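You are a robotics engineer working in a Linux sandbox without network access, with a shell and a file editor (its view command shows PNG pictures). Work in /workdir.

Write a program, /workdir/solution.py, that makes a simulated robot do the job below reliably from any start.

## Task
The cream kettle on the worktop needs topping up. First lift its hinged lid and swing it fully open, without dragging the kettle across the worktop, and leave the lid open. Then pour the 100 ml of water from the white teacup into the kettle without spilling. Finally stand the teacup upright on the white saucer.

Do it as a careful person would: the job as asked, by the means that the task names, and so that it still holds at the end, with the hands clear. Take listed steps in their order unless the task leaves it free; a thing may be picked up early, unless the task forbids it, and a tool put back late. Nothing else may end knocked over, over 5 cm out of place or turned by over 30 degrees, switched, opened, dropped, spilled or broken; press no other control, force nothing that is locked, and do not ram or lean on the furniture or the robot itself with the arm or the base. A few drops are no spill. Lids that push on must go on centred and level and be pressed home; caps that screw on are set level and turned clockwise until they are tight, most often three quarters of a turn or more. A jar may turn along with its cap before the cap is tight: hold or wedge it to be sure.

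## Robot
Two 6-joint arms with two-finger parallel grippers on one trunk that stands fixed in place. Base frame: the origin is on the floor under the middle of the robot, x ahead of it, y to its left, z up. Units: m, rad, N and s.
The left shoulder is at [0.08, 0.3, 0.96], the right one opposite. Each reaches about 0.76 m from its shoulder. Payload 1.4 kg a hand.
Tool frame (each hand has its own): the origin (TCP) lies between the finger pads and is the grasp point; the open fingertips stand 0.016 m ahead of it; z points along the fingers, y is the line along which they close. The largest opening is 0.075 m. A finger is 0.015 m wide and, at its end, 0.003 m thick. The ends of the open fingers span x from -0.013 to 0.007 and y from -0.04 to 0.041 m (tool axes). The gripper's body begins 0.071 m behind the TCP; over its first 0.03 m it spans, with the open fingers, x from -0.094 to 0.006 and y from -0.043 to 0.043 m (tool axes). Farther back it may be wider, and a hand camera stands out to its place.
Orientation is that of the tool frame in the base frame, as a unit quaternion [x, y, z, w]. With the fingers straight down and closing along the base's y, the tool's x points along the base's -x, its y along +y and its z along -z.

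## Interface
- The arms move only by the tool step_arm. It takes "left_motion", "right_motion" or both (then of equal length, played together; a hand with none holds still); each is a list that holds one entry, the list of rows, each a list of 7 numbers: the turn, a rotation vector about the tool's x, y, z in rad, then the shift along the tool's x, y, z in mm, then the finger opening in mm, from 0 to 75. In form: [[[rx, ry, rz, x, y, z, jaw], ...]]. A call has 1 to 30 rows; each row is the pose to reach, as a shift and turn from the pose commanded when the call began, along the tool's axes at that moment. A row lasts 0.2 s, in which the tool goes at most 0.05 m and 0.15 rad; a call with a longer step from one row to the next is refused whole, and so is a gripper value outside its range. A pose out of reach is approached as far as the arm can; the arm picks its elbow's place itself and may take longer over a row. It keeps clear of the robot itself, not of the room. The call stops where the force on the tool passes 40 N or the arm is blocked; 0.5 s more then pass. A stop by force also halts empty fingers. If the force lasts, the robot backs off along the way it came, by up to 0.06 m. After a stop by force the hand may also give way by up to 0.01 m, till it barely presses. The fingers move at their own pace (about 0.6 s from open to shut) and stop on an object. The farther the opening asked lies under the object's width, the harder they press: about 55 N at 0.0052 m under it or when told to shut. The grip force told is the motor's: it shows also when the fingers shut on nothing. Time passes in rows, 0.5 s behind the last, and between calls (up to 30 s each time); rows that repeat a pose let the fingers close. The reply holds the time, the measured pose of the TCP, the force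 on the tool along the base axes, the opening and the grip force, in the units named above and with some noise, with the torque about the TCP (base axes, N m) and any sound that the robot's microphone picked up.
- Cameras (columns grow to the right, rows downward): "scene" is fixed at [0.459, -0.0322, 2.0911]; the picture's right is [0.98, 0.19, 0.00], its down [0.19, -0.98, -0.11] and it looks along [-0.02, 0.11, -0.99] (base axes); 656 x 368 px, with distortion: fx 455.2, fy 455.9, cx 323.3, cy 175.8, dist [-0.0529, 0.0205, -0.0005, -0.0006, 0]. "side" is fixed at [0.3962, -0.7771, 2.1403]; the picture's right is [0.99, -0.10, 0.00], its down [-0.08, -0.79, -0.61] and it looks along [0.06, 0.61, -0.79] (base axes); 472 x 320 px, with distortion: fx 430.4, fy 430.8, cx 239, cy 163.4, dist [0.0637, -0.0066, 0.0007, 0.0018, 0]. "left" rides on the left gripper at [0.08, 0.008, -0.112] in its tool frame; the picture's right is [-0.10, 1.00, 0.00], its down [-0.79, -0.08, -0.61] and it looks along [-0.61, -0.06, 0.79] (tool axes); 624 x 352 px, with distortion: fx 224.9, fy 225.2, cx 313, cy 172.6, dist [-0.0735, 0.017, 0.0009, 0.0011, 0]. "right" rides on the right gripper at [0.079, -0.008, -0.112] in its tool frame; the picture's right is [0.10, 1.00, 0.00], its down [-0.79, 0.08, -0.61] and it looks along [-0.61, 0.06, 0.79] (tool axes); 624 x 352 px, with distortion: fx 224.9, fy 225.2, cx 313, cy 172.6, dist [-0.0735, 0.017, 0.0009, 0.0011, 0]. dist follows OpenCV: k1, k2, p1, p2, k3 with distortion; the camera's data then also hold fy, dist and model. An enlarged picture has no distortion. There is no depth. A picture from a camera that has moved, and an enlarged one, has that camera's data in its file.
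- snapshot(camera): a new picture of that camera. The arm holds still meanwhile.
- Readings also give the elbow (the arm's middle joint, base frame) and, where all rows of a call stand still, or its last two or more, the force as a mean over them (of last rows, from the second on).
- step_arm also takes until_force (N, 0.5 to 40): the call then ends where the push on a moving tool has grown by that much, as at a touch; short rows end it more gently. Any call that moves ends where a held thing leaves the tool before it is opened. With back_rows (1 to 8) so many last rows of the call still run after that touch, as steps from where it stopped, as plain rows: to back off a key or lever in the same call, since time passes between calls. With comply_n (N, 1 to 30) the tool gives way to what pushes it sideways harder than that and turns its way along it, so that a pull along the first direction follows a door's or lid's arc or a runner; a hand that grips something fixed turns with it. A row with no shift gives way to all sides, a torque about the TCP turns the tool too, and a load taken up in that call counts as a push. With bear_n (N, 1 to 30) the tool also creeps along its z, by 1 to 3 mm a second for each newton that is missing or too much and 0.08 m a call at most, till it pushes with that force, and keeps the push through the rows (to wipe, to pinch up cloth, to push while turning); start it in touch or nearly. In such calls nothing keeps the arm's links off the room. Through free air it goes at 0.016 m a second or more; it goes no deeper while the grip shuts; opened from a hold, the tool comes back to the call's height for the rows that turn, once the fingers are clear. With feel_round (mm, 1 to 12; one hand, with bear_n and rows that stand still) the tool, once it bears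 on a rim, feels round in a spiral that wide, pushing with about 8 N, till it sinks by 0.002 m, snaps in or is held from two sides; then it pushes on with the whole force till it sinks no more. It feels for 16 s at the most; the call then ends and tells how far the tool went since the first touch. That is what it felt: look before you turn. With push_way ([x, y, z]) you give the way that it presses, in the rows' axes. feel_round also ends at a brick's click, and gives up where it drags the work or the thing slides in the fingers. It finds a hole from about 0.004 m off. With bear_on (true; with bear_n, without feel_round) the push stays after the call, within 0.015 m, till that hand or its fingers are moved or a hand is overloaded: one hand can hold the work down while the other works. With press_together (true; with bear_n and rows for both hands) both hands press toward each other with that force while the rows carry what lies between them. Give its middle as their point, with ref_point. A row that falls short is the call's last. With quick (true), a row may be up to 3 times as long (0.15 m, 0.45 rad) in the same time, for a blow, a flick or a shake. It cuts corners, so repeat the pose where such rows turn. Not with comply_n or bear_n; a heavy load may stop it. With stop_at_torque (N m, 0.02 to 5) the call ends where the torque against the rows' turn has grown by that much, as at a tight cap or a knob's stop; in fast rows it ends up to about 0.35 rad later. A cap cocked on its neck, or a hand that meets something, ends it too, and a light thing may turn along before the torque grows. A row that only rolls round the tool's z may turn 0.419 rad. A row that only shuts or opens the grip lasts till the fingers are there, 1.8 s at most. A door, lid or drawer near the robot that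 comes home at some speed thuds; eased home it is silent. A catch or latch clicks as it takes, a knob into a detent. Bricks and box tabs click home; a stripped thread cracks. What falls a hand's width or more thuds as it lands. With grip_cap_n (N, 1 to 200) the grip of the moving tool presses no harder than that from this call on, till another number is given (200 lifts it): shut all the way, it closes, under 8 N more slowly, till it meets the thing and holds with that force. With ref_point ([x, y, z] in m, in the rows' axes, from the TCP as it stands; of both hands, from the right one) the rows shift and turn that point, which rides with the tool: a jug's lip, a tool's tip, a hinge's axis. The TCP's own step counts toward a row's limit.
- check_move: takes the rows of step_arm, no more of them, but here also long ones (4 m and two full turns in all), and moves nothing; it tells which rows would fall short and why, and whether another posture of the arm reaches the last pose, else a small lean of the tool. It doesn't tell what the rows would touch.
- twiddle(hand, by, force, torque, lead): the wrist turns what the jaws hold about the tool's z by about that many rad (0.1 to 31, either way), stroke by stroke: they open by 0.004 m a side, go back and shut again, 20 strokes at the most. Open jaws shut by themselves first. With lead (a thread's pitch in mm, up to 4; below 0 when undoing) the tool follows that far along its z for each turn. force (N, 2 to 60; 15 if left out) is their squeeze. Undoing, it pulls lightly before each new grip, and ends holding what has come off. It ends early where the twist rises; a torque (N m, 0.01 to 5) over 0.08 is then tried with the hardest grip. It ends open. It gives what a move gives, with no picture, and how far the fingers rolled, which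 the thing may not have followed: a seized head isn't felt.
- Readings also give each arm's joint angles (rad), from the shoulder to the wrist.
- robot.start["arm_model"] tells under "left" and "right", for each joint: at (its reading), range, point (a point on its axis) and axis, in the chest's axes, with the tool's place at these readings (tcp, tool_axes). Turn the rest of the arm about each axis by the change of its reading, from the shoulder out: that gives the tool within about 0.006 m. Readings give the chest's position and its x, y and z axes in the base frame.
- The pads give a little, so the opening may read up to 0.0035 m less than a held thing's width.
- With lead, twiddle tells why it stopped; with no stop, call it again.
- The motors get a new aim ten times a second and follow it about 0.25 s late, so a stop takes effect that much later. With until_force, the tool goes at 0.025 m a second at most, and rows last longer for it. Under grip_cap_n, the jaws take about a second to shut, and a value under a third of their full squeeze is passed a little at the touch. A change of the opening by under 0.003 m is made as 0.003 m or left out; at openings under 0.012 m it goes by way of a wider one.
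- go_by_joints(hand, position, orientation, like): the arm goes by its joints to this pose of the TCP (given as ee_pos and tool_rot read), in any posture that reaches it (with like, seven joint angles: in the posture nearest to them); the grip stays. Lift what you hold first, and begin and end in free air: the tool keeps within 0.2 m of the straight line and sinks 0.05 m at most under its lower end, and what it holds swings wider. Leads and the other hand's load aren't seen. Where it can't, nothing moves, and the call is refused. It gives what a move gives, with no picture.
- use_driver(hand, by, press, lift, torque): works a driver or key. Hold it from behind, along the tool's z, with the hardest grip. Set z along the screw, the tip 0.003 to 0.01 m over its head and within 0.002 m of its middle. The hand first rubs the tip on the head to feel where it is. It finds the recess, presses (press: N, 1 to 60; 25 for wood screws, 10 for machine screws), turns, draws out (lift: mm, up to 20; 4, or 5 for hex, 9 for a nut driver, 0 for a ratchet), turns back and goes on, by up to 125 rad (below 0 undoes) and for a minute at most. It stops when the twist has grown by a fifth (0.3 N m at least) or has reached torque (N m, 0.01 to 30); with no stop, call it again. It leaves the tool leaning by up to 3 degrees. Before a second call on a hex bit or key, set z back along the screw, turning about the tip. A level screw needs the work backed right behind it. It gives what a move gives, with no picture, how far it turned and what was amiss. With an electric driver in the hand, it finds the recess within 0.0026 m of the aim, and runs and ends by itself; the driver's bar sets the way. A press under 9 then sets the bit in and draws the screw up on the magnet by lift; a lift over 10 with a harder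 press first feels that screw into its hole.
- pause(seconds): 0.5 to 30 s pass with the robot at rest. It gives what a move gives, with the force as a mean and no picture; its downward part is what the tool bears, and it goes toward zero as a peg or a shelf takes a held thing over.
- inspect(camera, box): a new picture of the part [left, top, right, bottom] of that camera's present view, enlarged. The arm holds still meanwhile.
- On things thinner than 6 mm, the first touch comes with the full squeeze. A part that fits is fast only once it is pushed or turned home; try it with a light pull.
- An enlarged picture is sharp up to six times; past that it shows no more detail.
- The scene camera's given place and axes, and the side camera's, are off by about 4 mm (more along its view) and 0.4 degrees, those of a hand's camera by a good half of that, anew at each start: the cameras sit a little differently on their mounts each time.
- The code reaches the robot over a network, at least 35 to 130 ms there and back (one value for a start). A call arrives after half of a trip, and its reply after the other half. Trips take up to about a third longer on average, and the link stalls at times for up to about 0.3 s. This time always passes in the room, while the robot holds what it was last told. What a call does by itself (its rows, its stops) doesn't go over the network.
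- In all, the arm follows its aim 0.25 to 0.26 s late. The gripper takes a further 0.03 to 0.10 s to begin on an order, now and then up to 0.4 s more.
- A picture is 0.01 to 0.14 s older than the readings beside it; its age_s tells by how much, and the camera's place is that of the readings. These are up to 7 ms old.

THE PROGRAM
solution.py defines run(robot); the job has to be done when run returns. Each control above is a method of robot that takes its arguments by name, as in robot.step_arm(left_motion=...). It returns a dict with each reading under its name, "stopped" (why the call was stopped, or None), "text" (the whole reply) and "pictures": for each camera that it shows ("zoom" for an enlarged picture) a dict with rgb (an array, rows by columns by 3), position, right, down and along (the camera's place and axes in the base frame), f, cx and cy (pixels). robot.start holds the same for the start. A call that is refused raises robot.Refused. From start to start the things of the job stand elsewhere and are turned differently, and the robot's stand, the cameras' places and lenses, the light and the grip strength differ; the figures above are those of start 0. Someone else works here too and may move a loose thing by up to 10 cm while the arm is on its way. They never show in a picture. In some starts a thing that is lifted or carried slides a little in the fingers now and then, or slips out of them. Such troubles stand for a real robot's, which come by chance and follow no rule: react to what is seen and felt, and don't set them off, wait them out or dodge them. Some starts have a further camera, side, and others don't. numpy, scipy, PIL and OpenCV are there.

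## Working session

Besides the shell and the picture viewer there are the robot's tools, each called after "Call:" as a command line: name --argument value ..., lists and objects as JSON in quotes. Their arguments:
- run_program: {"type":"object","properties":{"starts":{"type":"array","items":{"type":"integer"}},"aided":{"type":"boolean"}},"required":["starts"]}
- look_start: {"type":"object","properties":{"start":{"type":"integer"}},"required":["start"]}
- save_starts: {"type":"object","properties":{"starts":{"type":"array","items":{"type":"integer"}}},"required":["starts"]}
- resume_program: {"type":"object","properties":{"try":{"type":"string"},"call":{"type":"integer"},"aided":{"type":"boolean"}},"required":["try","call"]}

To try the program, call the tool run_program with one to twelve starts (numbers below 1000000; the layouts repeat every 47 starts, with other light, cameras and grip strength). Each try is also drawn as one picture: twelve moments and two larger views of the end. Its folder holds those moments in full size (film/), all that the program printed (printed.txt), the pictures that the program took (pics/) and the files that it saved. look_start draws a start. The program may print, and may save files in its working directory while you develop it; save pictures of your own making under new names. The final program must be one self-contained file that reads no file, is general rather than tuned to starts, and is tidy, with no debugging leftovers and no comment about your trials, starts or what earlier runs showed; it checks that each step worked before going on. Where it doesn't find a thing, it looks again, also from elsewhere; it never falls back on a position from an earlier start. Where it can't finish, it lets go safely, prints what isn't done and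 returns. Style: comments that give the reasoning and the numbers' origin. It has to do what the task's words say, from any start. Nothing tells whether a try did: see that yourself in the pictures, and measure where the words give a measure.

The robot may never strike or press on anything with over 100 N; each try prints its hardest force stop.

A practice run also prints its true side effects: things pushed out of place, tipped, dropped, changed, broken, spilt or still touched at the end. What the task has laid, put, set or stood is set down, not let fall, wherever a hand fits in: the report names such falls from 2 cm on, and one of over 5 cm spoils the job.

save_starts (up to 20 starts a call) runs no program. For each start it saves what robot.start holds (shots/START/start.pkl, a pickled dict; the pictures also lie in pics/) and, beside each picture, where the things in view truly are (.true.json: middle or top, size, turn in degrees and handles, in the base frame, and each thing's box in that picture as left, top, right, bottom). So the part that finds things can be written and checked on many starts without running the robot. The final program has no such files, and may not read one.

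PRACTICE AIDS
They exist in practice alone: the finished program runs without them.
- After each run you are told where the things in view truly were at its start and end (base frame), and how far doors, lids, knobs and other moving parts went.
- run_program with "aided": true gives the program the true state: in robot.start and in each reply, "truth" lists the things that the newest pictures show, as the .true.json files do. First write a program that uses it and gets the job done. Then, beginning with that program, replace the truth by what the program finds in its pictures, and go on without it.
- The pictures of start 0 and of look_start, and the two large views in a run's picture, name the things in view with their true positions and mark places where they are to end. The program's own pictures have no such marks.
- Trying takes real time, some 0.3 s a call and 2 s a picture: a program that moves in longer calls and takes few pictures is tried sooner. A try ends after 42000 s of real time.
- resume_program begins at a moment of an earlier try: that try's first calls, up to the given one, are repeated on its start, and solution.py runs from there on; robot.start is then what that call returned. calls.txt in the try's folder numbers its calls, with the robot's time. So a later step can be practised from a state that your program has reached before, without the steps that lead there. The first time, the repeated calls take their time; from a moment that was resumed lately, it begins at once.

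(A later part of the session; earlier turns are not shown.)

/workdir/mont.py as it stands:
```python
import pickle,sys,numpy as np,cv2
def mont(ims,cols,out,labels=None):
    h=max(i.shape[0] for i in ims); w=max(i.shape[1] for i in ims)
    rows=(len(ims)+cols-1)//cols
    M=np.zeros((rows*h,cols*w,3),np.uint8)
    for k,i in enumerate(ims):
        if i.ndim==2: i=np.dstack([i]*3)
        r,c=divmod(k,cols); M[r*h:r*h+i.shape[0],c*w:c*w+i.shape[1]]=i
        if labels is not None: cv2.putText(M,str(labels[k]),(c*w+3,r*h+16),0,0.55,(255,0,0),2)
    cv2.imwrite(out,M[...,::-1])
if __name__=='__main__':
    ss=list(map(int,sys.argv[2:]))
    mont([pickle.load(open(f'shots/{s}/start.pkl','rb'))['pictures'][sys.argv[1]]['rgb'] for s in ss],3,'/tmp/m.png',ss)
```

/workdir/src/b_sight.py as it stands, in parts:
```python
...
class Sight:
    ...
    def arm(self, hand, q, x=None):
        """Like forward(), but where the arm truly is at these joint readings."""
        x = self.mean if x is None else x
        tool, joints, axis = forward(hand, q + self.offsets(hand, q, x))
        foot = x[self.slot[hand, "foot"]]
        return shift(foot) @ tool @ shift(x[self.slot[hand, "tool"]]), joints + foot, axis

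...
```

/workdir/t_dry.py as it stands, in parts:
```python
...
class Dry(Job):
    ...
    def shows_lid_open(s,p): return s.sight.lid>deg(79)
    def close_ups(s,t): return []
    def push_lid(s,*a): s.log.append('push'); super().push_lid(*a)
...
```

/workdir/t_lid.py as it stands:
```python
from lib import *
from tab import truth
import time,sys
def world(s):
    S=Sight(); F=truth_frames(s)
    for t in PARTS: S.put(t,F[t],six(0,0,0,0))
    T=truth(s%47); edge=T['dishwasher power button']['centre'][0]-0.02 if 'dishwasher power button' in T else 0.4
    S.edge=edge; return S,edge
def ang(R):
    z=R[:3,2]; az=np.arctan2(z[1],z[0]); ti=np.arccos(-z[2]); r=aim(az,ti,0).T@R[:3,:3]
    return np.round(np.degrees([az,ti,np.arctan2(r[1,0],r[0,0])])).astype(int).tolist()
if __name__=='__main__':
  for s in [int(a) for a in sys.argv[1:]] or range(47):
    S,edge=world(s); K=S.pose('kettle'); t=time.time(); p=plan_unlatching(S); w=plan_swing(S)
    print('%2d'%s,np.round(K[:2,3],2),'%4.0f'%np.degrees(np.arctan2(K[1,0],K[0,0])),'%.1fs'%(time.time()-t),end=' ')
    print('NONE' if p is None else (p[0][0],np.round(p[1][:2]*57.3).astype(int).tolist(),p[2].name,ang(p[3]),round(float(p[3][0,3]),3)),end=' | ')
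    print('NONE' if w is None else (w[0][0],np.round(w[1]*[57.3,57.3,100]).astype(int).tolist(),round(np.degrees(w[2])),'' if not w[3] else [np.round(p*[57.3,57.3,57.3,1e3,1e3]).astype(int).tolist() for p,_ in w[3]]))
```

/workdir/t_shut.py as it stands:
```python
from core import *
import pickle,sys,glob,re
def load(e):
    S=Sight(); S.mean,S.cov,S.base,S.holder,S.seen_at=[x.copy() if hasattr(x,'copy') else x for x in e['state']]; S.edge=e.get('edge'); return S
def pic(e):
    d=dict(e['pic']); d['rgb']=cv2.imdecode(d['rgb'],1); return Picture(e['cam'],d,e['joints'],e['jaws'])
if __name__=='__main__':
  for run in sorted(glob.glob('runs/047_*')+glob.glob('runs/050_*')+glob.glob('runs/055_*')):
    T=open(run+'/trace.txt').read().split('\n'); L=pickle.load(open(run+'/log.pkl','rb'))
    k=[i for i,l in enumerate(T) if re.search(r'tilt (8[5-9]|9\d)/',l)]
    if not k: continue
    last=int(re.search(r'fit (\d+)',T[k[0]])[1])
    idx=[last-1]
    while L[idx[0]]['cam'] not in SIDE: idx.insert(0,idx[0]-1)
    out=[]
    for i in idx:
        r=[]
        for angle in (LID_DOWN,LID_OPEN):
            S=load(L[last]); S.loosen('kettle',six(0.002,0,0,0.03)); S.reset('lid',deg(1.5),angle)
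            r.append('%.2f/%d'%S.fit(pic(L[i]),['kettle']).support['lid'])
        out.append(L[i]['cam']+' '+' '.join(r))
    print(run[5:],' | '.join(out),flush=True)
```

Call:
run_program --starts '[114,132,141,142,143,144,145,146,147,148]' --aided true

```text
start 114: the program ran to its end; ended at 411 s after 243 calls; force stops 0; side effects: none; picture: runs/070_start114/film.png
truly, at the start (base frame, m): kettle lid middle [0.672, 0.058, 1.109], turned to -0.0 degrees (shut 0.0, open 82.0); teacup middle [0.554, 0.261, 0.941], turned 1.0 degrees; kettle middle [0.669, 0.086, 1.008], turned 98.0 degrees; saucer middle [0.447, -0.135, 0.92], turned -123.0 degrees; dishwasher program dial middle [0.341, 0.31, 0.777], turned to 0.0 degrees (shut 0.0, open 240.0); dishwasher power button middle [0.35, 0.37, 0.771], slid to -0.0 (shut 0.0, open 0.002); dishwasher start button middle [0.35, 0.03, 0.771], slid to -0.0 (shut 0.0, open 0.002); coffee machine pod lever middle [0.635, -0.5, 1.145], turned to -0.0 degrees (shut 0.0, open 95.0); milk jug middle [0.548, -0.754, 0.96], turned -120.0 degrees
truly, at the end (base frame, m): kettle lid middle [0.659, 0.113, 1.166], turned to 82.0 degrees (shut 0.0, open 82.0); teacup middle [0.433, -0.133, 0.947], turned 174.0 degrees; kettle middle [0.663, 0.091, 1.008], turned 100.0 degrees; saucer middle [0.447, -0.135, 0.92], turned -123.0 degrees; coffee machine pod lever middle [0.635, -0.5, 1.145], turned to -0.0 degrees (shut 0.0, open 95.0); milk jug middle [0.548, -0.754, 0.96], turned -120.0 degrees; dishwasher program dial middle [0.341, 0.31, 0.777], turned to 0.0 degrees (shut 0.0, open 240.0)
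truly, parts that move: kettle lid turns from 0 (shut) to 82 (open) degrees: -0 at the start, -0 to 82 on the way, 82 at the end; dishwasher program dial turns from 0 (shut) to 240 (open) degrees: 0 at the start, 0 to 0 on the way, 0 at the end; dishwasher power button slides from 0 (shut) to 2 (open) mm: -0 at the start, -0 to -0 on the way, -0 at the end; dishwasher start button slides from 0 (shut) to 2 (open) mm: -0 at the start, -0 to -0 on the way, -0 at the end; coffee machine pod lever turns from 0 (shut) to 95 (open) degrees: -0 at the start, -0 to -0 on the way, -0 at the end; kettle switch turns from 0 (shut) to 14 (open) degrees: -0 at the start, -0 to -0 on the way, 0 at the end; washing-up liquid's pump slides from 0 (shut) to 15 (open) mm: -0 at the start, -0 to -0 on the way, -0 at the end; top right waiters' station drawer slides from 0 (shut) to 475 (open) mm: 0 at the start, 0 to 0 on the way, 0 at the end
Done: the lid is open, the water is in the kettle and the cup stands on the saucer.

start 132: the program ran to its end; ended at 445 s after 255 calls; force stops 0; side effects: none; picture: runs/070_start132/film.png
truly, at the start (base frame, m): kettle lid middle [0.52, -0.125, 1.109], turned to -0.0 degrees (shut 0.0, open 82.0); teacup middle [0.521, 0.11, 0.941], turned -68.0 degrees; kettle middle [0.492, -0.129, 1.008], turned -171.0 degrees; saucer middle [0.46, -0.367, 0.92], turned 130.0 degrees; dishwasher power button middle [0.4, 0.22, 0.771], slid to -0.0 (shut 0.0, open 0.002); dishwasher program dial middle [0.391, 0.16, 0.777], turned to 0.0 degrees (shut 0.0, open 240.0); dishwasher start button middle [0.4, -0.12, 0.771], slid to -0.0 (shut 0.0, open 0.002); kettle switch middle [0.454, -0.037, 0.932], turned to -0.0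 degrees (shut 0.0, open 14.0); top right waiters' station drawer middle [0.626, -0.422, 0.788], slid to 0.0 (shut 0.0, open 0.475); second right waiters' station drawer middle [0.626, -0.422, 0.642], slid to 0.0 (shut 0.0, open 0.475); kettle base middle [0.728, -0.346, 0.921], turned -90.0 degrees
truly, at the end (base frame, m): kettle lid middle [0.468, -0.134, 1.166], turned to 82.0 degrees (shut 0.0, open 82.0); teacup middle [0.451, -0.362, 0.947], turned 139.0 degrees; kettle middle [0.49, -0.131, 1.008], turned -174.0 degrees; saucer middle [0.458, -0.367, 0.92], turned 128.0 degrees
truly, parts that move: kettle lid turns from 0 (shut) to 82 (open) degrees: -0 at the start, -0 to 82 on the way, 82 at the end; dishwasher power button slides from 0 (shut) to 2 (open) mm: -0 at the start, -0 to -0 on the way, -0 at the end; dishwasher program dial turns from 0 (shut) to 240 (open) degrees: 0 at the start, 0 to 0 on the way, 0 at the end; dishwasher start button slides from 0 (shut) to 2 (open) mm: -0 at the start, -0 to -0 on the way, -0 at the end; kettle switch turns from 0 (shut) to 14 (open) degrees: -0 at the start, -0 to -0 on the way, 0 at the end; top right waiters' station drawer slides from 0 (shut) to 475 (open) mm: 0 at the start, 0 to 0 on the way, 0 at the end; second right waiters' station drawer slides from 0 (shut) to 475 (open) mm: 0 at the start, 0 to 0 on the way, 0 at the end; coffee machine pod lever turns from 0 (shut) to 95 (open) degrees: -0 at the start, -0 to -0 on the way, -0 at the end
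Done: the lid is open, the water is in the kettle and the cup stands on the saucer.

start 141: the program ran to its end; ended at 398 s after 241 calls; force stops 0; side effects: none; picture: runs/070_start141/film.png
truly, at the start (base frame, m): kettle lid middle [0.602, 0.137, 1.109], turned to -0.0 degrees (shut 0.0, open 82.0); teacup middle [0.55, 0.339, 0.941], turned -11.0 degrees; kettle middle [0.61, 0.11, 1.008], turned -71.0 degrees; saucer middle [0.567, -0.174, 0.92], turned 169.0 degrees; dishwasher power button middle [0.45, 0.27, 0.771], slid to -0.0 (shut 0.0, open 0.002); dishwasher program dial middle [0.441, 0.21, 0.777], turned to 0.0 degrees (shut 0.0, open 240.0); dishwasher start button middle [0.45, -0.07, 0.771], slid to -0.0 (shut 0.0, open 0.002); kettle switch middle [0.527, 0.056, 0.932], turned to -0.0 degrees (shut 0.0, open 14.0); top right waiters' station drawer middle [0.676, -0.372, 0.788], slid to 0.0 (shut 0.0, open 0.475); second right waiters' station drawer middle [0.676, -0.372, 0.642], slid to 0.0 (shut 0.0, open 0.475)
truly, at the end (base frame, m): kettle lid middle [0.618, 0.09, 1.166], turned to 81.8 degrees (shut 0.0, open 82.0); teacup middle [0.564, -0.18, 0.947], turned -156.0 degrees; kettle middle [0.61, 0.11, 1.008], turned -71.0 degrees; saucer middle [0.567, -0.174, 0.92], turned 169.0 degrees
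truly, parts that move: kettle lid turns from 0 (shut) to 82 (open) degrees: -0 at the start, -0 to 82 on the way, 81.8 at the end; dishwasher power button slides from 0 (shut) to 2 (open) mm: -0 at the start, -0 to -0 on the way, -0 at the end; dishwasher program dial turns from 0 (shut) to 240 (open) degrees: 0 at the start, 0 to 0 on the way, 0 at the end; dishwasher start button slides from 0 (shut) to 2 (open) mm: -0 at the start, -0 to -0 on the way, -0 at the end; kettle switch turns from 0 (shut) to 14 (open) degrees: -0 at the start, -0 to -0 on the way, 0 at the end; top right waiters' station drawer slides from 0 (shut) to 475 (open) mm: 0 at the start, 0 to 0 on the way, 0 at the end; second right waiters' station drawer slides from 0 (shut) to 475 (open) mm: 0 at the start, 0 to 0 on the way, 0 at the end; washing-up liquid's pump slides from 0 (shut) to 15 (open) mm: -0 at the start, -0 to -0 on the way, -0 at the end
Done: the lid is open, the water is in the kettle and the cup stands on the saucer.

start 142: the program ran to its end; ended at 410 s after 251 calls; force stops 0; side effects: none; picture: runs/070_start142/film.png
truly, at the start (base frame, m): kettle lid middle [0.592, 0.009, 1.109], turned to -0.0 degrees (shut 0.0, open 82.0); teacup middle [0.538, 0.337, 0.941], turned -119.0 degrees; kettle middle [0.62, 0.014, 1.008], turned 11.0 degrees; saucer middle [0.465, -0.252, 0.92], turned 152.0 degrees; dishwasher power button middle [0.4, 0.27, 0.771], slid to -0.0 (shut 0.0, open 0.002); dishwasher program dial middle [0.391, 0.21, 0.777], turned to 0.0 degrees (shut 0.0, open 240.0); dishwasher start button middle [0.4, -0.07, 0.771], slid to -0.0 (shut 0.0, open 0.002); top right waiters' station drawer middle [0.626, -0.372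, 0.788], slid to 0.0 (shut 0.0, open 0.475); kettle base middle [0.681, -0.252, 0.921], turned -90.0 degrees; second right waiters' station drawer middle [0.626, -0.372, 0.642], slid to 0.0 (shut 0.0, open 0.475)
truly, at the end (base frame, m): kettle lid middle [0.642, 0.018, 1.166], turned to 81.9 degrees (shut 0.0, open 82.0); teacup middle [0.462, -0.246, 0.947], turned 137.0 degrees; kettle middle [0.621, 0.013, 1.008], turned 11.0 degrees; saucer middle [0.465, -0.252, 0.92], turned 152.0 degrees; milk jug middle [0.551, -0.82, 0.96], turned -120.0 degrees; coffee machine pod lever middle [0.685, -0.6, 1.145], turned to -0.0 degrees (shut 0.0, open 95.0)
truly, parts that move: kettle lid turns from 0 (shut) to 82 (open) degrees: -0 at the start, -0 to 81.9 on the way, 81.9 at the end; dishwasher power button slides from 0 (shut) to 2 (open) mm: -0 at the start, -0 to -0 on the way, -0 at the end; dishwasher program dial turns from 0 (shut) to 240 (open) degrees: 0 at the start, 0 to 0 on the way, 0 at the end; dishwasher start button slides from 0 (shut) to 2 (open) mm: -0 at the start, -0 to -0 on the way, -0 at the end; top right waiters' station drawer slides from 0 (shut) to 475 (open) mm: 0 at the start, 0 to 0 on the way, 0 at the end; second right waiters' station drawer slides from 0 (shut) to 475 (open) mm: 0 at the start, 0 to 0 on the way, 0 at the end; coffee machine pod lever turns from 0 (shut) to 95 (open) degrees: -0 at the start, -0 to -0 on the way, -0 at the end; kettle switch turns from 0 (shut) to 14 (open) degrees: -0 at the start, -0 to -0 on the way, 0 at the end
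Setback: the cup isn't empty yet
Done: the lid is open, the water is in the kettle and the cup stands on the saucer.

start 143: the program ran to its end; ended at 420 s after 243 calls; force stops 0; side effects: none; picture: runs/070_start143/film.png
truly, at the start (base frame, m): kettle lid middle [0.466, -0.158, 1.109], turned to -0.0 degrees (shut 0.0, open 82.0); teacup middle [0.549, 0.112, 0.941], turned -33.0 degrees; kettle middle [0.438, -0.152, 1.008], turned 169.0 degrees; saucer middle [0.48, -0.365, 0.92], turned -80.0 degrees; dishwasher power button middle [0.35, 0.17, 0.771], slid to -0.0 (shut 0.0, open 0.002); dishwasher program dial middle [0.341, 0.11, 0.777], turned to 0.0 degrees (shut 0.0, open 240.0); kettle switch middle [0.433, -0.053, 0.932], turned to -0.0 degrees (shut 0.0, open 14.0); dishwasher start button middle [0.35, -0.17, 0.771], slid to -0.0 (shut 0.0, open 0.002); top right waiters' station drawer middle [0.576, -0.472, 0.788], slid to 0.0 (shut 0.0, open 0.475)
truly, at the end (base frame, m): kettle lid middle [0.418, -0.151, 1.166], turned to 82.0 degrees (shut 0.0, open 82.0); teacup middle [0.468, -0.368, 0.947], turned -168.0 degrees; kettle middle [0.44, -0.155, 1.008], turned 169.0 degrees; saucer middle [0.48, -0.365, 0.92], turned -80.0 degrees; coffee machine pod lever middle [0.635, -0.7, 1.145], turned to -0.0 degrees (shut 0.0, open 95.0)
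truly, parts that move: kettle lid turns from 0 (shut) to 82 (open) degrees: -0 at the start, -0 to 82 on the way, 82 at the end; dishwasher power button slides from 0 (shut) to 2 (open) mm: -0 at the start, -0 to -0 on the way, -0 at the end; dishwasher program dial turns from 0 (shut) to 240 (open) degrees: 0 at the start, 0 to 0 on the way, 0 at the end; kettle switch turns from 0 (shut) to 14 (open) degrees: -0 at the start, -0 to -0 on the way, 0 at the end; dishwasher start button slides from 0 (shut) to 2 (open) mm: -0 at the start, -0 to -0 on the way, -0 at the end; top right waiters' station drawer slides from 0 (shut) to 475 (open) mm: 0 at the start, 0 to 0 on the way, 0 at the end; coffee machine pod lever turns from 0 (shut) to 95 (open) degrees: -0 at the start, -0 to -0 on the way, -0 at the end; washing-up liquid's pump slides from 0 (shut) to 15 (open) mm: -0 at the start, -0 to -0 on the way, -0 at the end
Done: the lid is open, the water is in the kettle and the cup stands on the saucer.

start 144: the program ran to its end; ended at 401 s after 246 calls; force stops 0; side effects: none; picture: runs/070_start144/film.png
truly, at the start (base frame, m): kettle lid middle [0.636, 0.041, 1.109], turned to -0.0 degrees (shut 0.0, open 82.0); teacup middle [0.569, 0.352, 0.941], turned -61.0 degrees; kettle middle [0.652, 0.064, 1.008], turned 57.0 degrees; saucer middle [0.421, -0.272, 0.92], turned -61.0 degrees; dishwasher power button middle [0.35, 0.27, 0.771], slid to -0.0 (shut 0.0, open 0.002); dishwasher program dial middle [0.341, 0.21, 0.777], turned to 0.0 degrees (shut 0.0, open 240.0); top right waiters' station drawer middle [0.576, -0.372, 0.788], slid to 0.0 (shut 0.0, open 0.475); coffee machine pod lever middle [0.635, -0.6,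 1.145], turned to -0.0 degrees (shut 0.0, open 95.0)
truly, at the end (base frame, m): kettle lid middle [0.666, 0.081, 1.166], turned to 82.0 degrees (shut 0.0, open 82.0); teacup middle [0.415, -0.266, 0.947], turned 135.0 degrees; kettle middle [0.654, 0.063, 1.008], turned 57.0 degrees; saucer middle [0.421, -0.272, 0.92], turned -61.0 degrees; coffee machine pod lever middle [0.635, -0.6, 1.145], turned to -0.0 degrees (shut 0.0, open 95.0)
truly, parts that move: kettle lid turns from 0 (shut) to 82 (open) degrees: -0 at the start, -0 to 82 on the way, 82 at the end; dishwasher power button slides from 0 (shut) to 2 (open) mm: -0 at the start, -0 to -0 on the way, -0 at the end; dishwasher program dial turns from 0 (shut) to 240 (open) degrees: 0 at the start, 0 to 0 on the way, 0 at the end; top right waiters' station drawer slides from 0 (shut) to 475 (open) mm: 0 at the start, 0 to 0 on the way, 0 at the end; coffee machine pod lever turns from 0 (shut) to 95 (open) degrees: -0 at the start, -0 to -0 on the way, -0 at the end; kettle switch turns from 0 (shut) to 14 (open) degrees: -0 at the start, -0 to -0 on the way, 0 at the end; washing-up liquid's pump slides from 0 (shut) to 15 (open) mm: -0 at the start, -0 to -0 on the way, -0 at the end; dishwasher start button slides from 0 (shut) to 2 (open) mm: -0 at the start, -0 to -0 on the way, -0 at the end
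Done: the lid is open, the water is in the kettle and the cup stands on the saucer.

start 145: the program ran to its end; ended at 327 s after 193 calls; force stops 0; side effects: none; picture: runs/070_start145/film.png
truly, at the start (base frame, m): kettle lid middle [0.679, 0.041, 1.109], turned to -0.0 degrees (shut 0.0, open 82.0); teacup middle [0.412, 0.223, 0.941], turned -120.0 degrees; kettle middle [0.68, 0.013, 1.008], turned -87.0 degrees; saucer middle [0.455, -0.349, 0.92], turned -180.0 degrees; dishwasher power button middle [0.35, 0.17, 0.771], slid to -0.0 (shut 0.0, open 0.002); dishwasher program dial middle [0.341, 0.11, 0.777], turned to 0.0 degrees (shut 0.0, open 240.0); dishwasher start button middle [0.35, -0.17, 0.771], slid to -0.0 (shut 0.0, open 0.002); top right waiters' station drawer middle [0.576, -0.472, 0.788], slid to 0.0 (shut 0.0, open 0.475); kettle switch middle [0.584, -0.016, 0.932], turned to -0.0 degrees (shut 0.0, open 14.0)
truly, at the end (base frame, m): kettle lid middle [0.678, -0.011, 1.166], turned to 82.0 degrees (shut 0.0, open 82.0); teacup middle [0.45, -0.354, 0.947], turned -151.0 degrees; kettle middle [0.676, 0.011, 1.008], turned -87.0 degrees; saucer middle [0.455, -0.349, 0.92], turned -180.0 degrees; coffee machine pod lever middle [0.635, -0.7, 1.145], turned to -0.0 degrees (shut 0.0, open 95.0)
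truly, parts that move: kettle lid turns from 0 (shut) to 82 (open) degrees: -0 at the start, -0 to 82 on the way, 82 at the end; dishwasher power button slides from 0 (shut) to 2 (open) mm: -0 at the start, -0 to -0 on the way, -0 at the end; dishwasher program dial turns from 0 (shut) to 240 (open) degrees: 0 at the start, 0 to 0 on the way, 0 at the end; dishwasher start button slides from 0 (shut) to 2 (open) mm: -0 at the start, -0 to -0 on the way, -0 at the end; top right waiters' station drawer slides from 0 (shut) to 475 (open) mm: 0 at the start, 0 to 0 on the way, 0 at the end; kettle switch turns from 0 (shut) to 14 (open) degrees: -0 at the start, -0 to -0 on the way, 0 at the end; coffee machine pod lever turns from 0 (shut) to 95 (open) degrees: -0 at the start, -0 to -0 on the way, -0 at the end; washing-up liquid's pump slides from 0 (shut) to 15 (open) mm: -0 at the start, -0 to -0 on the way, -0 at the end
Done: the lid is open, the water is in the kettle and the cup stands on the saucer.

start 146: the program ran to its end; ended at 413 s after 244 calls; force stops 0; side effects: none; picture: runs/070_start146/film.png
truly, at the start (base frame, m): kettle lid middle [0.653, -0.025, 1.109], turned to -0.0 degrees (shut 0.0, open 82.0); teacup middle [0.578, 0.228, 0.941], turned -63.0 degrees; kettle middle [0.636, -0.047, 1.008], turned -127.0 degrees; saucer middle [0.463, -0.332, 0.92], turned 32.0 degrees; dishwasher start button middle [0.4, -0.17, 0.771], slid to -0.0 (shut 0.0, open 0.002); dishwasher power button middle [0.4, 0.17, 0.771], slid to -0.0 (shut 0.0, open 0.002); dishwasher program dial middle [0.391, 0.11, 0.777], turned to 0.0 degrees (shut 0.0, open 240.0); kettle base middle [0.676, -0.352, 0.921], turned -90.0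 degrees; top right waiters' station drawer middle [0.626, -0.472, 0.788], slid to 0.0 (shut 0.0, open 0.475); kettle switch middle [0.545, -0.007, 0.932], turned to -0.0 degrees (shut 0.0, open 14.0); second right waiters' station drawer middle [0.626, -0.472, 0.642], slid to 0.0 (shut 0.0, open 0.475)
truly, at the end (base frame, m): kettle lid middle [0.625, -0.063, 1.166], turned to 81.9 degrees (shut 0.0, open 82.0); teacup middle [0.457, -0.327, 0.947], turned 129.0 degrees; kettle middle [0.639, -0.046, 1.008], turned -129.0 degrees; saucer middle [0.463, -0.332, 0.92], turned 31.0 degrees
truly, parts that move: kettle lid turns from 0 (shut) to 82 (open) degrees: -0 at the start, -0 to 82 on the way, 81.9 at the end; dishwasher start button slides from 0 (shut) to 2 (open) mm: -0 at the start, -0 to -0 on the way, -0 at the end; dishwasher power button slides from 0 (shut) to 2 (open) mm: -0 at the start, -0 to -0 on the way, -0 at the end; dishwasher program dial turns from 0 (shut) to 240 (open) degrees: 0 at the start, 0 to 0 on the way, 0 at the end; top right waiters' station drawer slides from 0 (shut) to 475 (open) mm: 0 at the start, 0 to 0 on the way, 0 at the end; kettle switch turns from 0 (shut) to 14 (open) degrees: -0 at the start, -0 to -0 on the way, 0 at the end; second right waiters' station drawer slides from 0 (shut) to 475 (open) mm: 0 at the start, 0 to 0 on the way, 0 at the end; washing-up liquid's pump slides from 0 (shut) to 15 (open) mm: -0 at the start, -0 to -0 on the way, -0 at the end
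Done: the lid is open, the water is in the kettle and the cup stands on the saucer.

start 147: the program ran to its end; ended at 419 s after 246 calls; force stops 0; side effects: none; picture: runs/070_start147/film.png
truly, at the start (base frame, m): kettle lid middle [0.719, -0.042, 1.109], turned to -0.0 degrees (shut 0.0, open 82.0); teacup middle [0.572, 0.178, 0.941], turned 72.0 degrees; kettle middle [0.693, -0.032, 1.008], turned 159.0 degrees; saucer middle [0.457, -0.17, 0.92], turned -2.0 degrees; dishwasher program dial middle [0.391, 0.16, 0.777], turned to 0.0 degrees (shut 0.0, open 240.0); dishwasher start button middle [0.4, -0.12, 0.771], slid to -0.0 (shut 0.0, open 0.002); top right waiters' station drawer middle [0.626, -0.422, 0.788], slid to 0.0 (shut 0.0, open 0.475); second right waiters' station drawer middle [0.626, -0.422, 0.642], slid to 0.0 (shut 0.0, open 0.475); kettle base middle [0.728, -0.271, 0.921], turned -90.0 degrees
truly, at the end (base frame, m): kettle lid middle [0.671, -0.023, 1.166], turned to 81.8 degrees (shut 0.0, open 82.0); teacup middle [0.448, -0.177, 0.947], turned -137.0 degrees; kettle middle [0.691, -0.031, 1.008], turned 158.0 degrees; saucer middle [0.457, -0.17, 0.92], turned -2.0 degrees; coffee machine pod lever middle [0.685, -0.65, 1.145], turned to -0.0 degrees (shut 0.0, open 95.0)
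truly, parts that move: kettle lid turns from 0 (shut) to 82 (open) degrees: -0 at the start, -0 to 82 on the way, 81.8 at the end; dishwasher program dial turns from 0 (shut) to 240 (open) degrees: 0 at the start, 0 to 0 on the way, 0 at the end; dishwasher start button slides from 0 (shut) to 2 (open) mm: -0 at the start, -0 to -0 on the way, -0 at the end; top right waiters' station drawer slides from 0 (shut) to 475 (open) mm: 0 at the start, 0 to 0 on the way, 0 at the end; second right waiters' station drawer slides from 0 (shut) to 475 (open) mm: 0 at the start, 0 to 0 on the way, 0 at the end; coffee machine pod lever turns from 0 (shut) to 95 (open) degrees: -0 at the start, -0 to -0 on the way, -0 at the end; kettle switch turns from 0 (shut) to 14 (open) degrees: -0 at the start, -0 to -0 on the way, 0 at the end; washing-up liquid's pump slides from 0 (shut) to 15 (open) mm: -0 at the start, -0 to -0 on the way, -0 at the end
Done: the lid is open, the water is in the kettle and the cup stands on the saucer.

start 148: the program ran to its end; ended at 407 s after 237 calls; force stops 0; side effects: spilled 8 ml or g; something was spilt; picture: runs/070_start148/film.png
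truly, at the start (base frame, m): kettle lid middle [0.635, 0.084, 1.109], turned to -0.0 degrees (shut 0.0, open 82.0); teacup middle [0.516, 0.357, 0.941], turned -169.0 degrees; kettle middle [0.61, 0.073, 1.008], turned -155.0 degrees; saucer middle [0.474, -0.183, 0.92], turned -93.0 degrees; dishwasher power button middle [0.4, 0.22, 0.771], slid to -0.0 (shut 0.0, open 0.002); dishwasher program dial middle [0.391, 0.16, 0.777], turned to 0.0 degrees (shut 0.0, open 240.0); dishwasher start button middle [0.4, -0.12, 0.771], slid to -0.0 (shut 0.0, open 0.002); kettle switch middle [0.546, 0.149, 0.932], turned to -0.0 degrees (shut 0.0, open 14.0); top right waiters' station drawer middle [0.626, -0.422, 0.788], slid to 0.0 (shut 0.0, open 0.475); second right waiters' station drawer middle [0.626, -0.422, 0.642], slid to 0.0 (shut 0.0, open 0.475); kettle base middle [0.728, -0.281, 0.921], turned -90.0 degrees
truly, at the end (base frame, m): kettle lid middle [0.594, 0.057, 1.166], turned to 81.9 degrees (shut 0.0, open 82.0); teacup middle [0.468, -0.177, 0.947], turned 149.0 degrees; kettle middle [0.614, 0.066, 1.008], turned -156.0 degrees; saucer middle [0.474, -0.183, 0.92], turned -93.0 degrees
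truly, parts that move: kettle lid turns from 0 (shut) to 82 (open) degrees: -0 at the start, -0 to 81.9 on the way, 81.9 at the end; dishwasher power button slides from 0 (shut) to 2 (open) mm: -0 at the start, -0 to -0 on the way, -0 at the end; dishwasher program dial turns from 0 (shut) to 240 (open) degrees: 0 at the start, 0 to 0 on the way, 0 at the end; dishwasher start button slides from 0 (shut) to 2 (open) mm: -0 at the start, -0 to -0 on the way, -0 at the end; kettle switch turns from 0 (shut) to 14 (open) degrees: -0 at the start, -0 to -0 on the way, 0 at the end; top right waiters' station drawer slides from 0 (shut) to 475 (open) mm: 0 at the start, 0 to 0 on the way, 0 at the end; second right waiters' station drawer slides from 0 (shut) to 475 (open) mm: 0 at the start, 0 to 0 on the way, 0 at the end; coffee machine pod lever turns from 0 (shut) to 95 (open) degrees: -0 at the start, -0 to -0 on the way, -0 at the end
Setback: the arm stopped (stopped in row 6 (left hand): the held thing left the tool; the commanded pose is now the measured one)
Done: the lid is open, the water is in the kettle and the cup stands on the saucer.
```

```bash
cd /workdir; cat /tmp/dry.txt | grep -c . ; grep -E "FAIL|CRASH|lim" /tmp/dry.txt; grep -n -B26 -A22 "RAISED" runs/070_start148/trace.txt | grep -v marks | cut -c1-165 | head -75; for r in runs/070_*; do echo $r $(grep -h "water" $r/trace.txt | tr -s ' '); done
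```

```text
329
 0 180s cpu  26s Ur120/87-s l9 l1P CRASH                          ~~~~~~~~~~~~~~~~^^
 1 171s cpu  27s Ul270/87-s push l1P CRASH                          ~~~~~~~~~~~~~~~~^^
 2 188s cpu  38s Ul128/87-s l8 r2P CRASH                          ~~~~~~~~~~~~~~~~^^
 3 175s cpu  17s Ul233/87-s l8 l1P CRASH                          ~~~~~~~~~~~~~~~~^^
 4 148s cpu  32s Ur128/93-s r1P CRASH                          ~~~~~~~~~~~~~~~~^^
 5 182s cpu  27s Ur128/87-s l9 l2P CRASH                          ~~~~~~~~~~~~~~~~^^
 6 193s cpu  63s Ur233/93-h l6 r2P CRASH                          ~~~~~~~~~~~~~~~~^^
 7 144s cpu  60s Ul120/87-h l2P CRASH                          ~~~~~~~~~~~~~~~~^^
 8 184s cpu  28s Ur128/87-s l6 r1P CRASH                          ~~~~~~~~~~~~~~~~^^
 9 179s cpu  35s Ul240/87-s l9 l1P CRASH                          ~~~~~~~~~~~~~~~~^^
10 183s cpu  62s Ul135/87-s l9 r2P CRASH                          ~~~~~~~~~~~~~~~~^^
11 174s cpu  30s Ur113/87-s l5 r1P CRASH                          ~~~~~~~~~~~~~~~~^^
12 188s cpu  33s Ur233/87-h l6 r2P CRASH                          ~~~~~~~~~~~~~~~~^^
13 214s cpu  58s Ul233/87-s l5 l5 r2P CRASH                          ~~~~~~~~~~~~~~~~^^
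14 184s cpu  32s Ul233/87-s l5 r2P CRASH                          ~~~~~~~~~~~~~~~~^^
15 190s cpu  46s Ur240/87-h l6 r2P CRASH                          ~~~~~~~~~~~~~~~~^^
16 181s cpu  35s Ul120/87-h l9 l2P CRASH                          ~~~~~~~~~~~~~~~~^^
17 144s cpu  23s Ul240/87-s l1P CRASH                          ~~~~~~~~~~~~~~~~^^
18 185s cpu  28s Ur240/87-h l0 r2P CRASH                          ~~~~~~~~~~~~~~~~^^
19 194s cpu  31s Ur233/93-h l5 r2P CRASH                          ~~~~~~~~~~~~~~~~^^
20 186s cpu  21s Ul233/87-s l9 r2P CRASH                          ~~~~~~~~~~~~~~~~^^
21 182s cpu  26s Ul225/93-s l5 l2P CRASH                          ~~~~~~~~~~~~~~~~^^
22 189s cpu  26s Ul233/87-s l9 r2P CRASH                          ~~~~~~~~~~~~~~~~^^
23 144s cpu  22s Ul240/87-s l2P CRASH                          ~~~~~~~~~~~~~~~~^^
24 179s cpu  24s Ul233/87-s l7 r1P CRASH                          ~~~~~~~~~~~~~~~~^^
25 145s cpu  28s Ul120/87-h l1P CRASH                          ~~~~~~~~~~~~~~~~^^
26 179s cpu  21s Ul263/87-s l5 l1P CRASH                          ~~~~~~~~~~~~~~~~^^
27 174s cpu  18s Ul255/87-s push l1P CRASH                          ~~~~~~~~~~~~~~~~^^
28 210s cpu  27s Ur90/87-s push l6 r1P CRASH                          ~~~~~~~~~~~~~~~~^^
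29 172s cpu  17s Ul278/87-s push l1P CRASH                          ~~~~~~~~~~~~~~~~^^
30 181s cpu  36s Ur128/87-s l8 l2P CRASH                          ~~~~~~~~~~~~~~~~^^
31 185s cpu  28s Ul120/87-h l5 r2P CRASH                          ~~~~~~~~~~~~~~~~^^
32 179s cpu  29s Ul120/87-h l9 l2P CRASH                          ~~~~~~~~~~~~~~~~^^
33 174s cpu  26s Ur98/87-s l0 r1P CRASH                          ~~~~~~~~~~~~~~~~^^
34 229s cpu  28s Ul270/87-s push push l0 l2P CRASH                          ~~~~~~~~~~~~~~~~^^
35 179s cpu  36s Ul120/87-h l9 l2P CRASH                          ~~~~~~~~~~~~~~~~^^
36 184s cpu  24s Ur120/87-s l6 r2P CRASH                          ~~~~~~~~~~~~~~~~^^
37 188s cpu  19s Ur225/93-h l6 l3P CRASH                          ~~~~~~~~~~~~~~~~^^
38 183s cpu  61s Ul120/87-h l8 l2P CRASH                          ~~~~~~~~~~~~~~~~^^
39 183s cpu  22s Ul120/87-h l9 l2P CRASH                          ~~~~~~~~~~~~~~~~^^
40 180s cpu  95s Ul128/93-h l4 l2P CRASH                          ~~~~~~~~~~~~~~~~^^
41 208s cpu  25s Ur90/87-s push l6 l1P CRASH                          ~~~~~~~~~~~~~~~~^^
42 146s cpu  34s Ul240/87-s l1P CRASH                          ~~~~~~~~~~~~~~~~^^
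43 224s cpu  62s Ul233/87-s l6 l9 r2P CRASH                          ~~~~~~~~~~~~~~~~^^
44 181s cpu  36s Ur135/87-s r0 r2P CRASH                          ~~~~~~~~~~~~~~~~^^
45 186s cpu  95s Ur128/87-s l6 r2P CRASH                          ~~~~~~~~~~~~~~~~^^
46 178s cpu  21s Ul248/87-s l8 l2P CRASH                          ~~~~~~~~~~~~~~~~^^
109-128    fit 48 side saucer 0.94/552 z0.8
110-128    = [ 0.474 -0.182  0.91 ] 1
111-128   find cup
112-129    fit 49 scene cup 0.80/700 handle 0.53/128 z0.1 CUP err [-0.  2.  0.] tilt 0/0
113-130    fit 50 side cup 0.37/688 handle 0.00/208 z1.4 CUP err [-0.  3. -0.] tilt 0/0
115-130    = [0.529 0.362 0.91 ] -169
116-130   take_cup
117-130    reach left cup
118-133     fit 51 left cup 0.65/252 handle 0.25/32 z1.0 LID 84.6/81.9 [0.586, 0.054, 1.109] CUP err [0. 2. 0.] tilt 0/0
120-135     fit 52 left cup 0.56/456 kettle 0.78/224 handle 0.54/156 lid 0.00/12 z1.8 LID 84.6/81.9 [0.586, 0.054, 1.109] CUP err [-0.  2.  0.] tilt 0/0
122-137     fit 53 left cup 0.62/388 kettle 0.67/1219 handle 0.73/132 lid 0.57/167 z1.9 LID 84.4/81.9 [0.586, 0.054, 1.109] CUP err [-1.  1.  0.] tilt 0/0
124-140     fit 54 left cup 0.64/404 kettle 0.62/1202 handle 0.71/140 lid 0.65/178 z2.0 LID 84.3/81.9 [0.586, 0.054, 1.109] CUP err [-0.  1.  0.] tilt 0/0
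126-143     fit 55 left cup 0.37/396 kettle 0.62/952 handle 0.26/152 lid 0.57/195 z1.9 LID 84.2/81.9 [0.586, 0.054, 1.109] CUP err [-1.  3.  0.] tilt 0/0
127-143     fit 55 left cup 0.39/400 handle 0.37/152 z0.8 CUP err [-0.  2.  0.] tilt 0/0
129-144     = [ 0.   0.8 -0.4]
130-146    lean left [0.  0.  1.8] [0.3 0.1 0.7]
131-149    fit 56 left cup 0.55/356 handle 0.58/96 z0.8 CUP err [-6.  3.  1.] tilt 1/1
132-149    fit 56 left cup 0.52/360 handle 0.62/104 z0.8 CUP err [-6.  3.  2.] tilt 2/1
133-149    fit 56 left cup 0.48/336 handle 0.67/84 z0.5 CUP err [-4.  2.  4.] tilt 1/1
134-150       ! ['stopped in row 6 (left hand): the held thing left the tool; the commanded pose is now the measured one']
135:150    RAISED Setback('the arm stopped (stopped in row 6 (left hand): the held thing left the tool; the commanded pose is now the measured one)')
136:150   RAISED Setback('the arm stopped (stopped in row 6 (left hand): the held thing left the tool; the commanded pose is now the measured one)')
137-150  clear_hands
138-153  pour
139-153   find kettle
140-154    fit 57 scene kettle 0.76/1113 lid 0.43/235 z0.6 LID 84.4/81.9 [0.586, 0.054, 1.109]
141-154    fit 57 scene kettle 0.76/1112 lid 0.43/234 z0.6 LID 84.4/81.9 [0.586, 0.054, 1.109]
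142-155    fit 58 side kettle 0.80/1099 lid 0.17/114 z0.7 LID 84.4/81.9 [0.586, 0.054, 1.109]
143-155    fit 58 side kettle 0.82/1098 lid 0.21/113 z0.7 LID 84.4/81.9 [0.586, 0.054, 1.109]
144-155    = [0.643 0.081 0.91 ] -156
145-155   find saucer
146-156    fit 59 scene saucer 1.00/600 z0.2
147-157    fit 60 side saucer 0.93/552 z0.7
148-157    = [ 0.474 -0.182  0.91 ] 1
149-157   find cup
150-158    fit 61 scene cup 0.72/692 handle 0.43/120 z1.8 CUP err [-0.  2. -0.] tilt 0/0
151-159    fit 62 side cup 0.29/660 handle 0.00/216 z1.6 CUP err [-0.  3. -0.] tilt 0/0
153-159    = [0.522 0.356 0.91 ] -165
154-159   take_cup
155-159    reach left cup
156-161     fit 63 left cup 0.77/240 z0.9 LID 84.4/81.9 [0.586, 0.054, 1.109] CUP err [ 0.  2. -0.] tilt 0/0
158-163     fit 64 left cup 0.65/468 kettle 0.89/206 handle 0.53/160 lid 0.00/2 z1.5 LID 84.4/81.9 [0.586, 0.054, 1.109] CUP err [-1.  2.  0.] tilt 0/0
runs/070_start114 213 water 88 [0.13]
runs/070_start132 220 water 88 [-0.176]
runs/070_start141 211 water 86 [-0.901]
runs/070_start142 199 water 76 [3.107] 220 water 89 [3.221]
runs/070_start143 213 water 86 [-0.051]
runs/070_start144 212 water 86 [0.748]
runs/070_start145 162 water 70 [1.047]
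runs/070_start146 210 water 86 [2.054]
runs/070_start147 216 water 85 [0.401]
runs/070_start148 201 water 82 [0.15]
```

View /workdir/runs/070_start148/film.png

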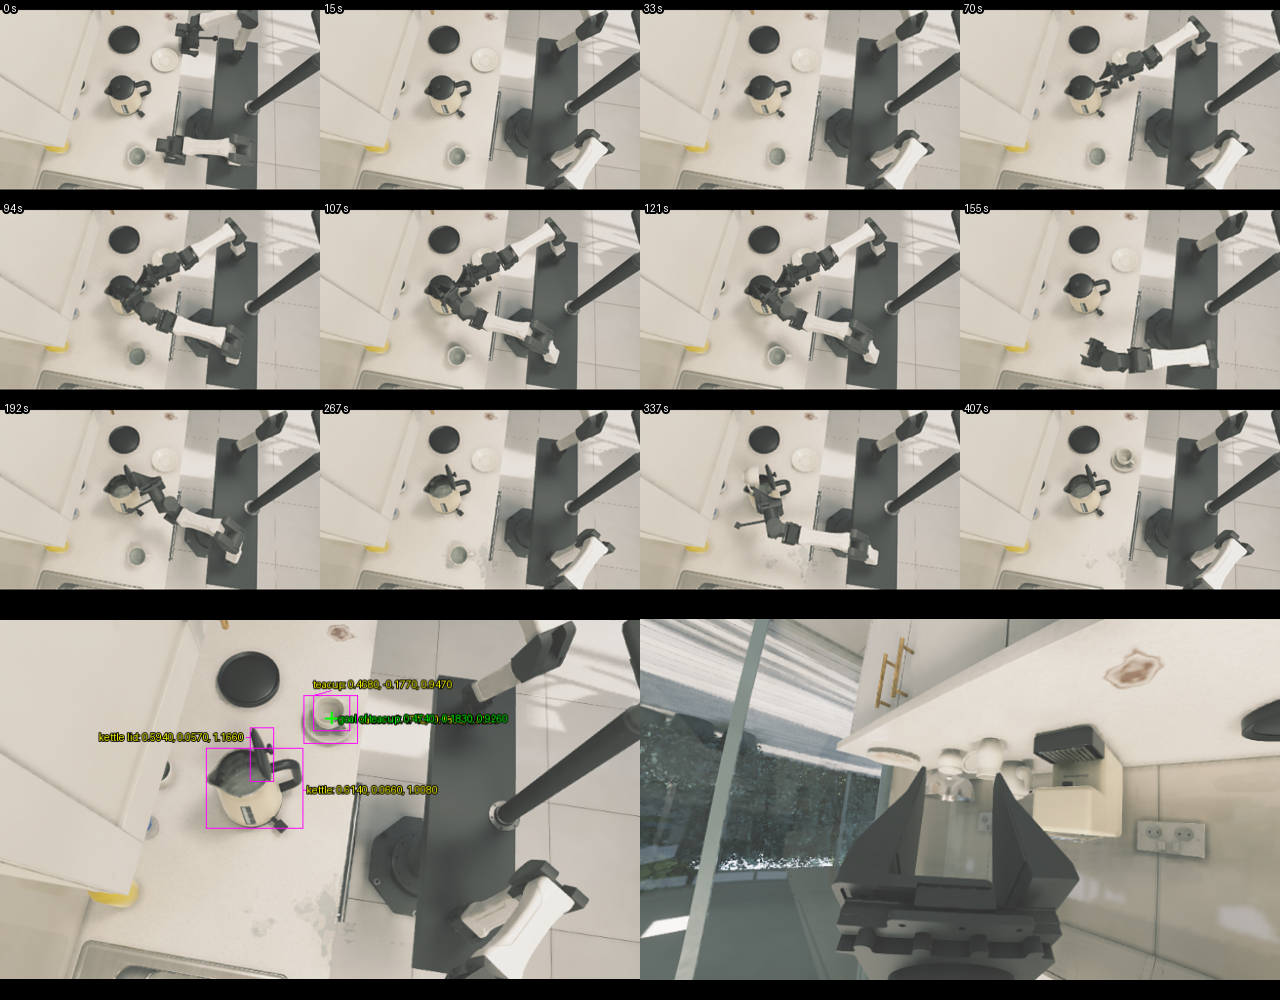

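```bash
cd /workdir && sed -n 2,8p /tmp/dry.txt | cut -c1-150; tail -3 /tmp/dry.txt | cut -c1-150; sed -i 's/    def close_ups(s,t): return \[\]/    def close_ups(s,t): return []\n    def shows_water(s): return False/' t_dry.py; python - <<'E'
import pickle,numpy as np
from t_shut import *
L=pickle.load(open('runs/070_start148/log.pkl','rb'))
for i in (55,56,57,61,67,68,69,70):
    e=L[i]; T={t['name']:t for t in e['truth']}; c=T.get('teacup',{}); S=load(e)
    print(i,e['cam'],e['jaws']['left'],c.get('centre'),c.get('tilt'),c.get('yaw'),np.round(S.arm('left',e['joints']['left'])[0][:3,3],4))
E
sed -n 145,153p runs/070_start148/calls.txt; grep -E "= \(\(np" runs/070_start148/trace.txt | cut -c1-170; python show.py 070_start148 55 56 68 69 070_start142 76 89 -raw -w3
```

```text
44 181s cpu  36s Ur135/87-s r0 r2P CRASH                          ~~~~~~~~~~~~~~~~^^
45 186s cpu  95s Ur128/87-s l6 r2P CRASH                          ~~~~~~~~~~~~~~~~^^
46 178s cpu  21s Ul248/87-s l8 l2P CRASH                          ~~~~~~~~~~~~~~~~^^
55 left 0.0362 [0.516, 0.357, 0.941] 0 -169.0 [0.4508 0.3463 0.9626]
56 left 0.011 [0.519, 0.357, 0.957] 1 -170.0 [0.4647 0.3502 0.9771]
57 scene 0.036 [0.509, 0.35, 0.941] 0 -165.0 [0.2493 0.547  1.1147]
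61 scene 0.036 [0.509, 0.35, 0.941] 0 -165.0 [0.249  0.5471 1.1154]
67 left 0.036 [0.509, 0.35, 0.941] 0 -165.0 [0.4432 0.3347 0.9606]
68 left 0.011 [0.509, 0.353, 0.959] 1 -166.0 [0.4567 0.3404 0.978 ]
69 left 0.011 [0.509, 0.351, 0.983] 1 -167.0 [0.4571 0.3411 1.0023]
70 left 0.011 [0.556, 0.307, 1.05] 5 -177.0 [0.503  0.3033 1.0661]
145 251.8 s step_arm
146 253.6 s step_arm
147 255.3 s step_arm
148 256.9 s step_arm
149 256.9 s snapshot
150 259.8 s step_arm
151 262.0 s step_arm
152 264.2 s step_arm
153 267.2 s step_arm
178    = ((np.float64(3.2580240889726726), 'left', 2, np.int64(0), np.True_), 0.011, array([ 0.001, -0.   ,  0.001,  0.004,  0.033,  0.003]))
```

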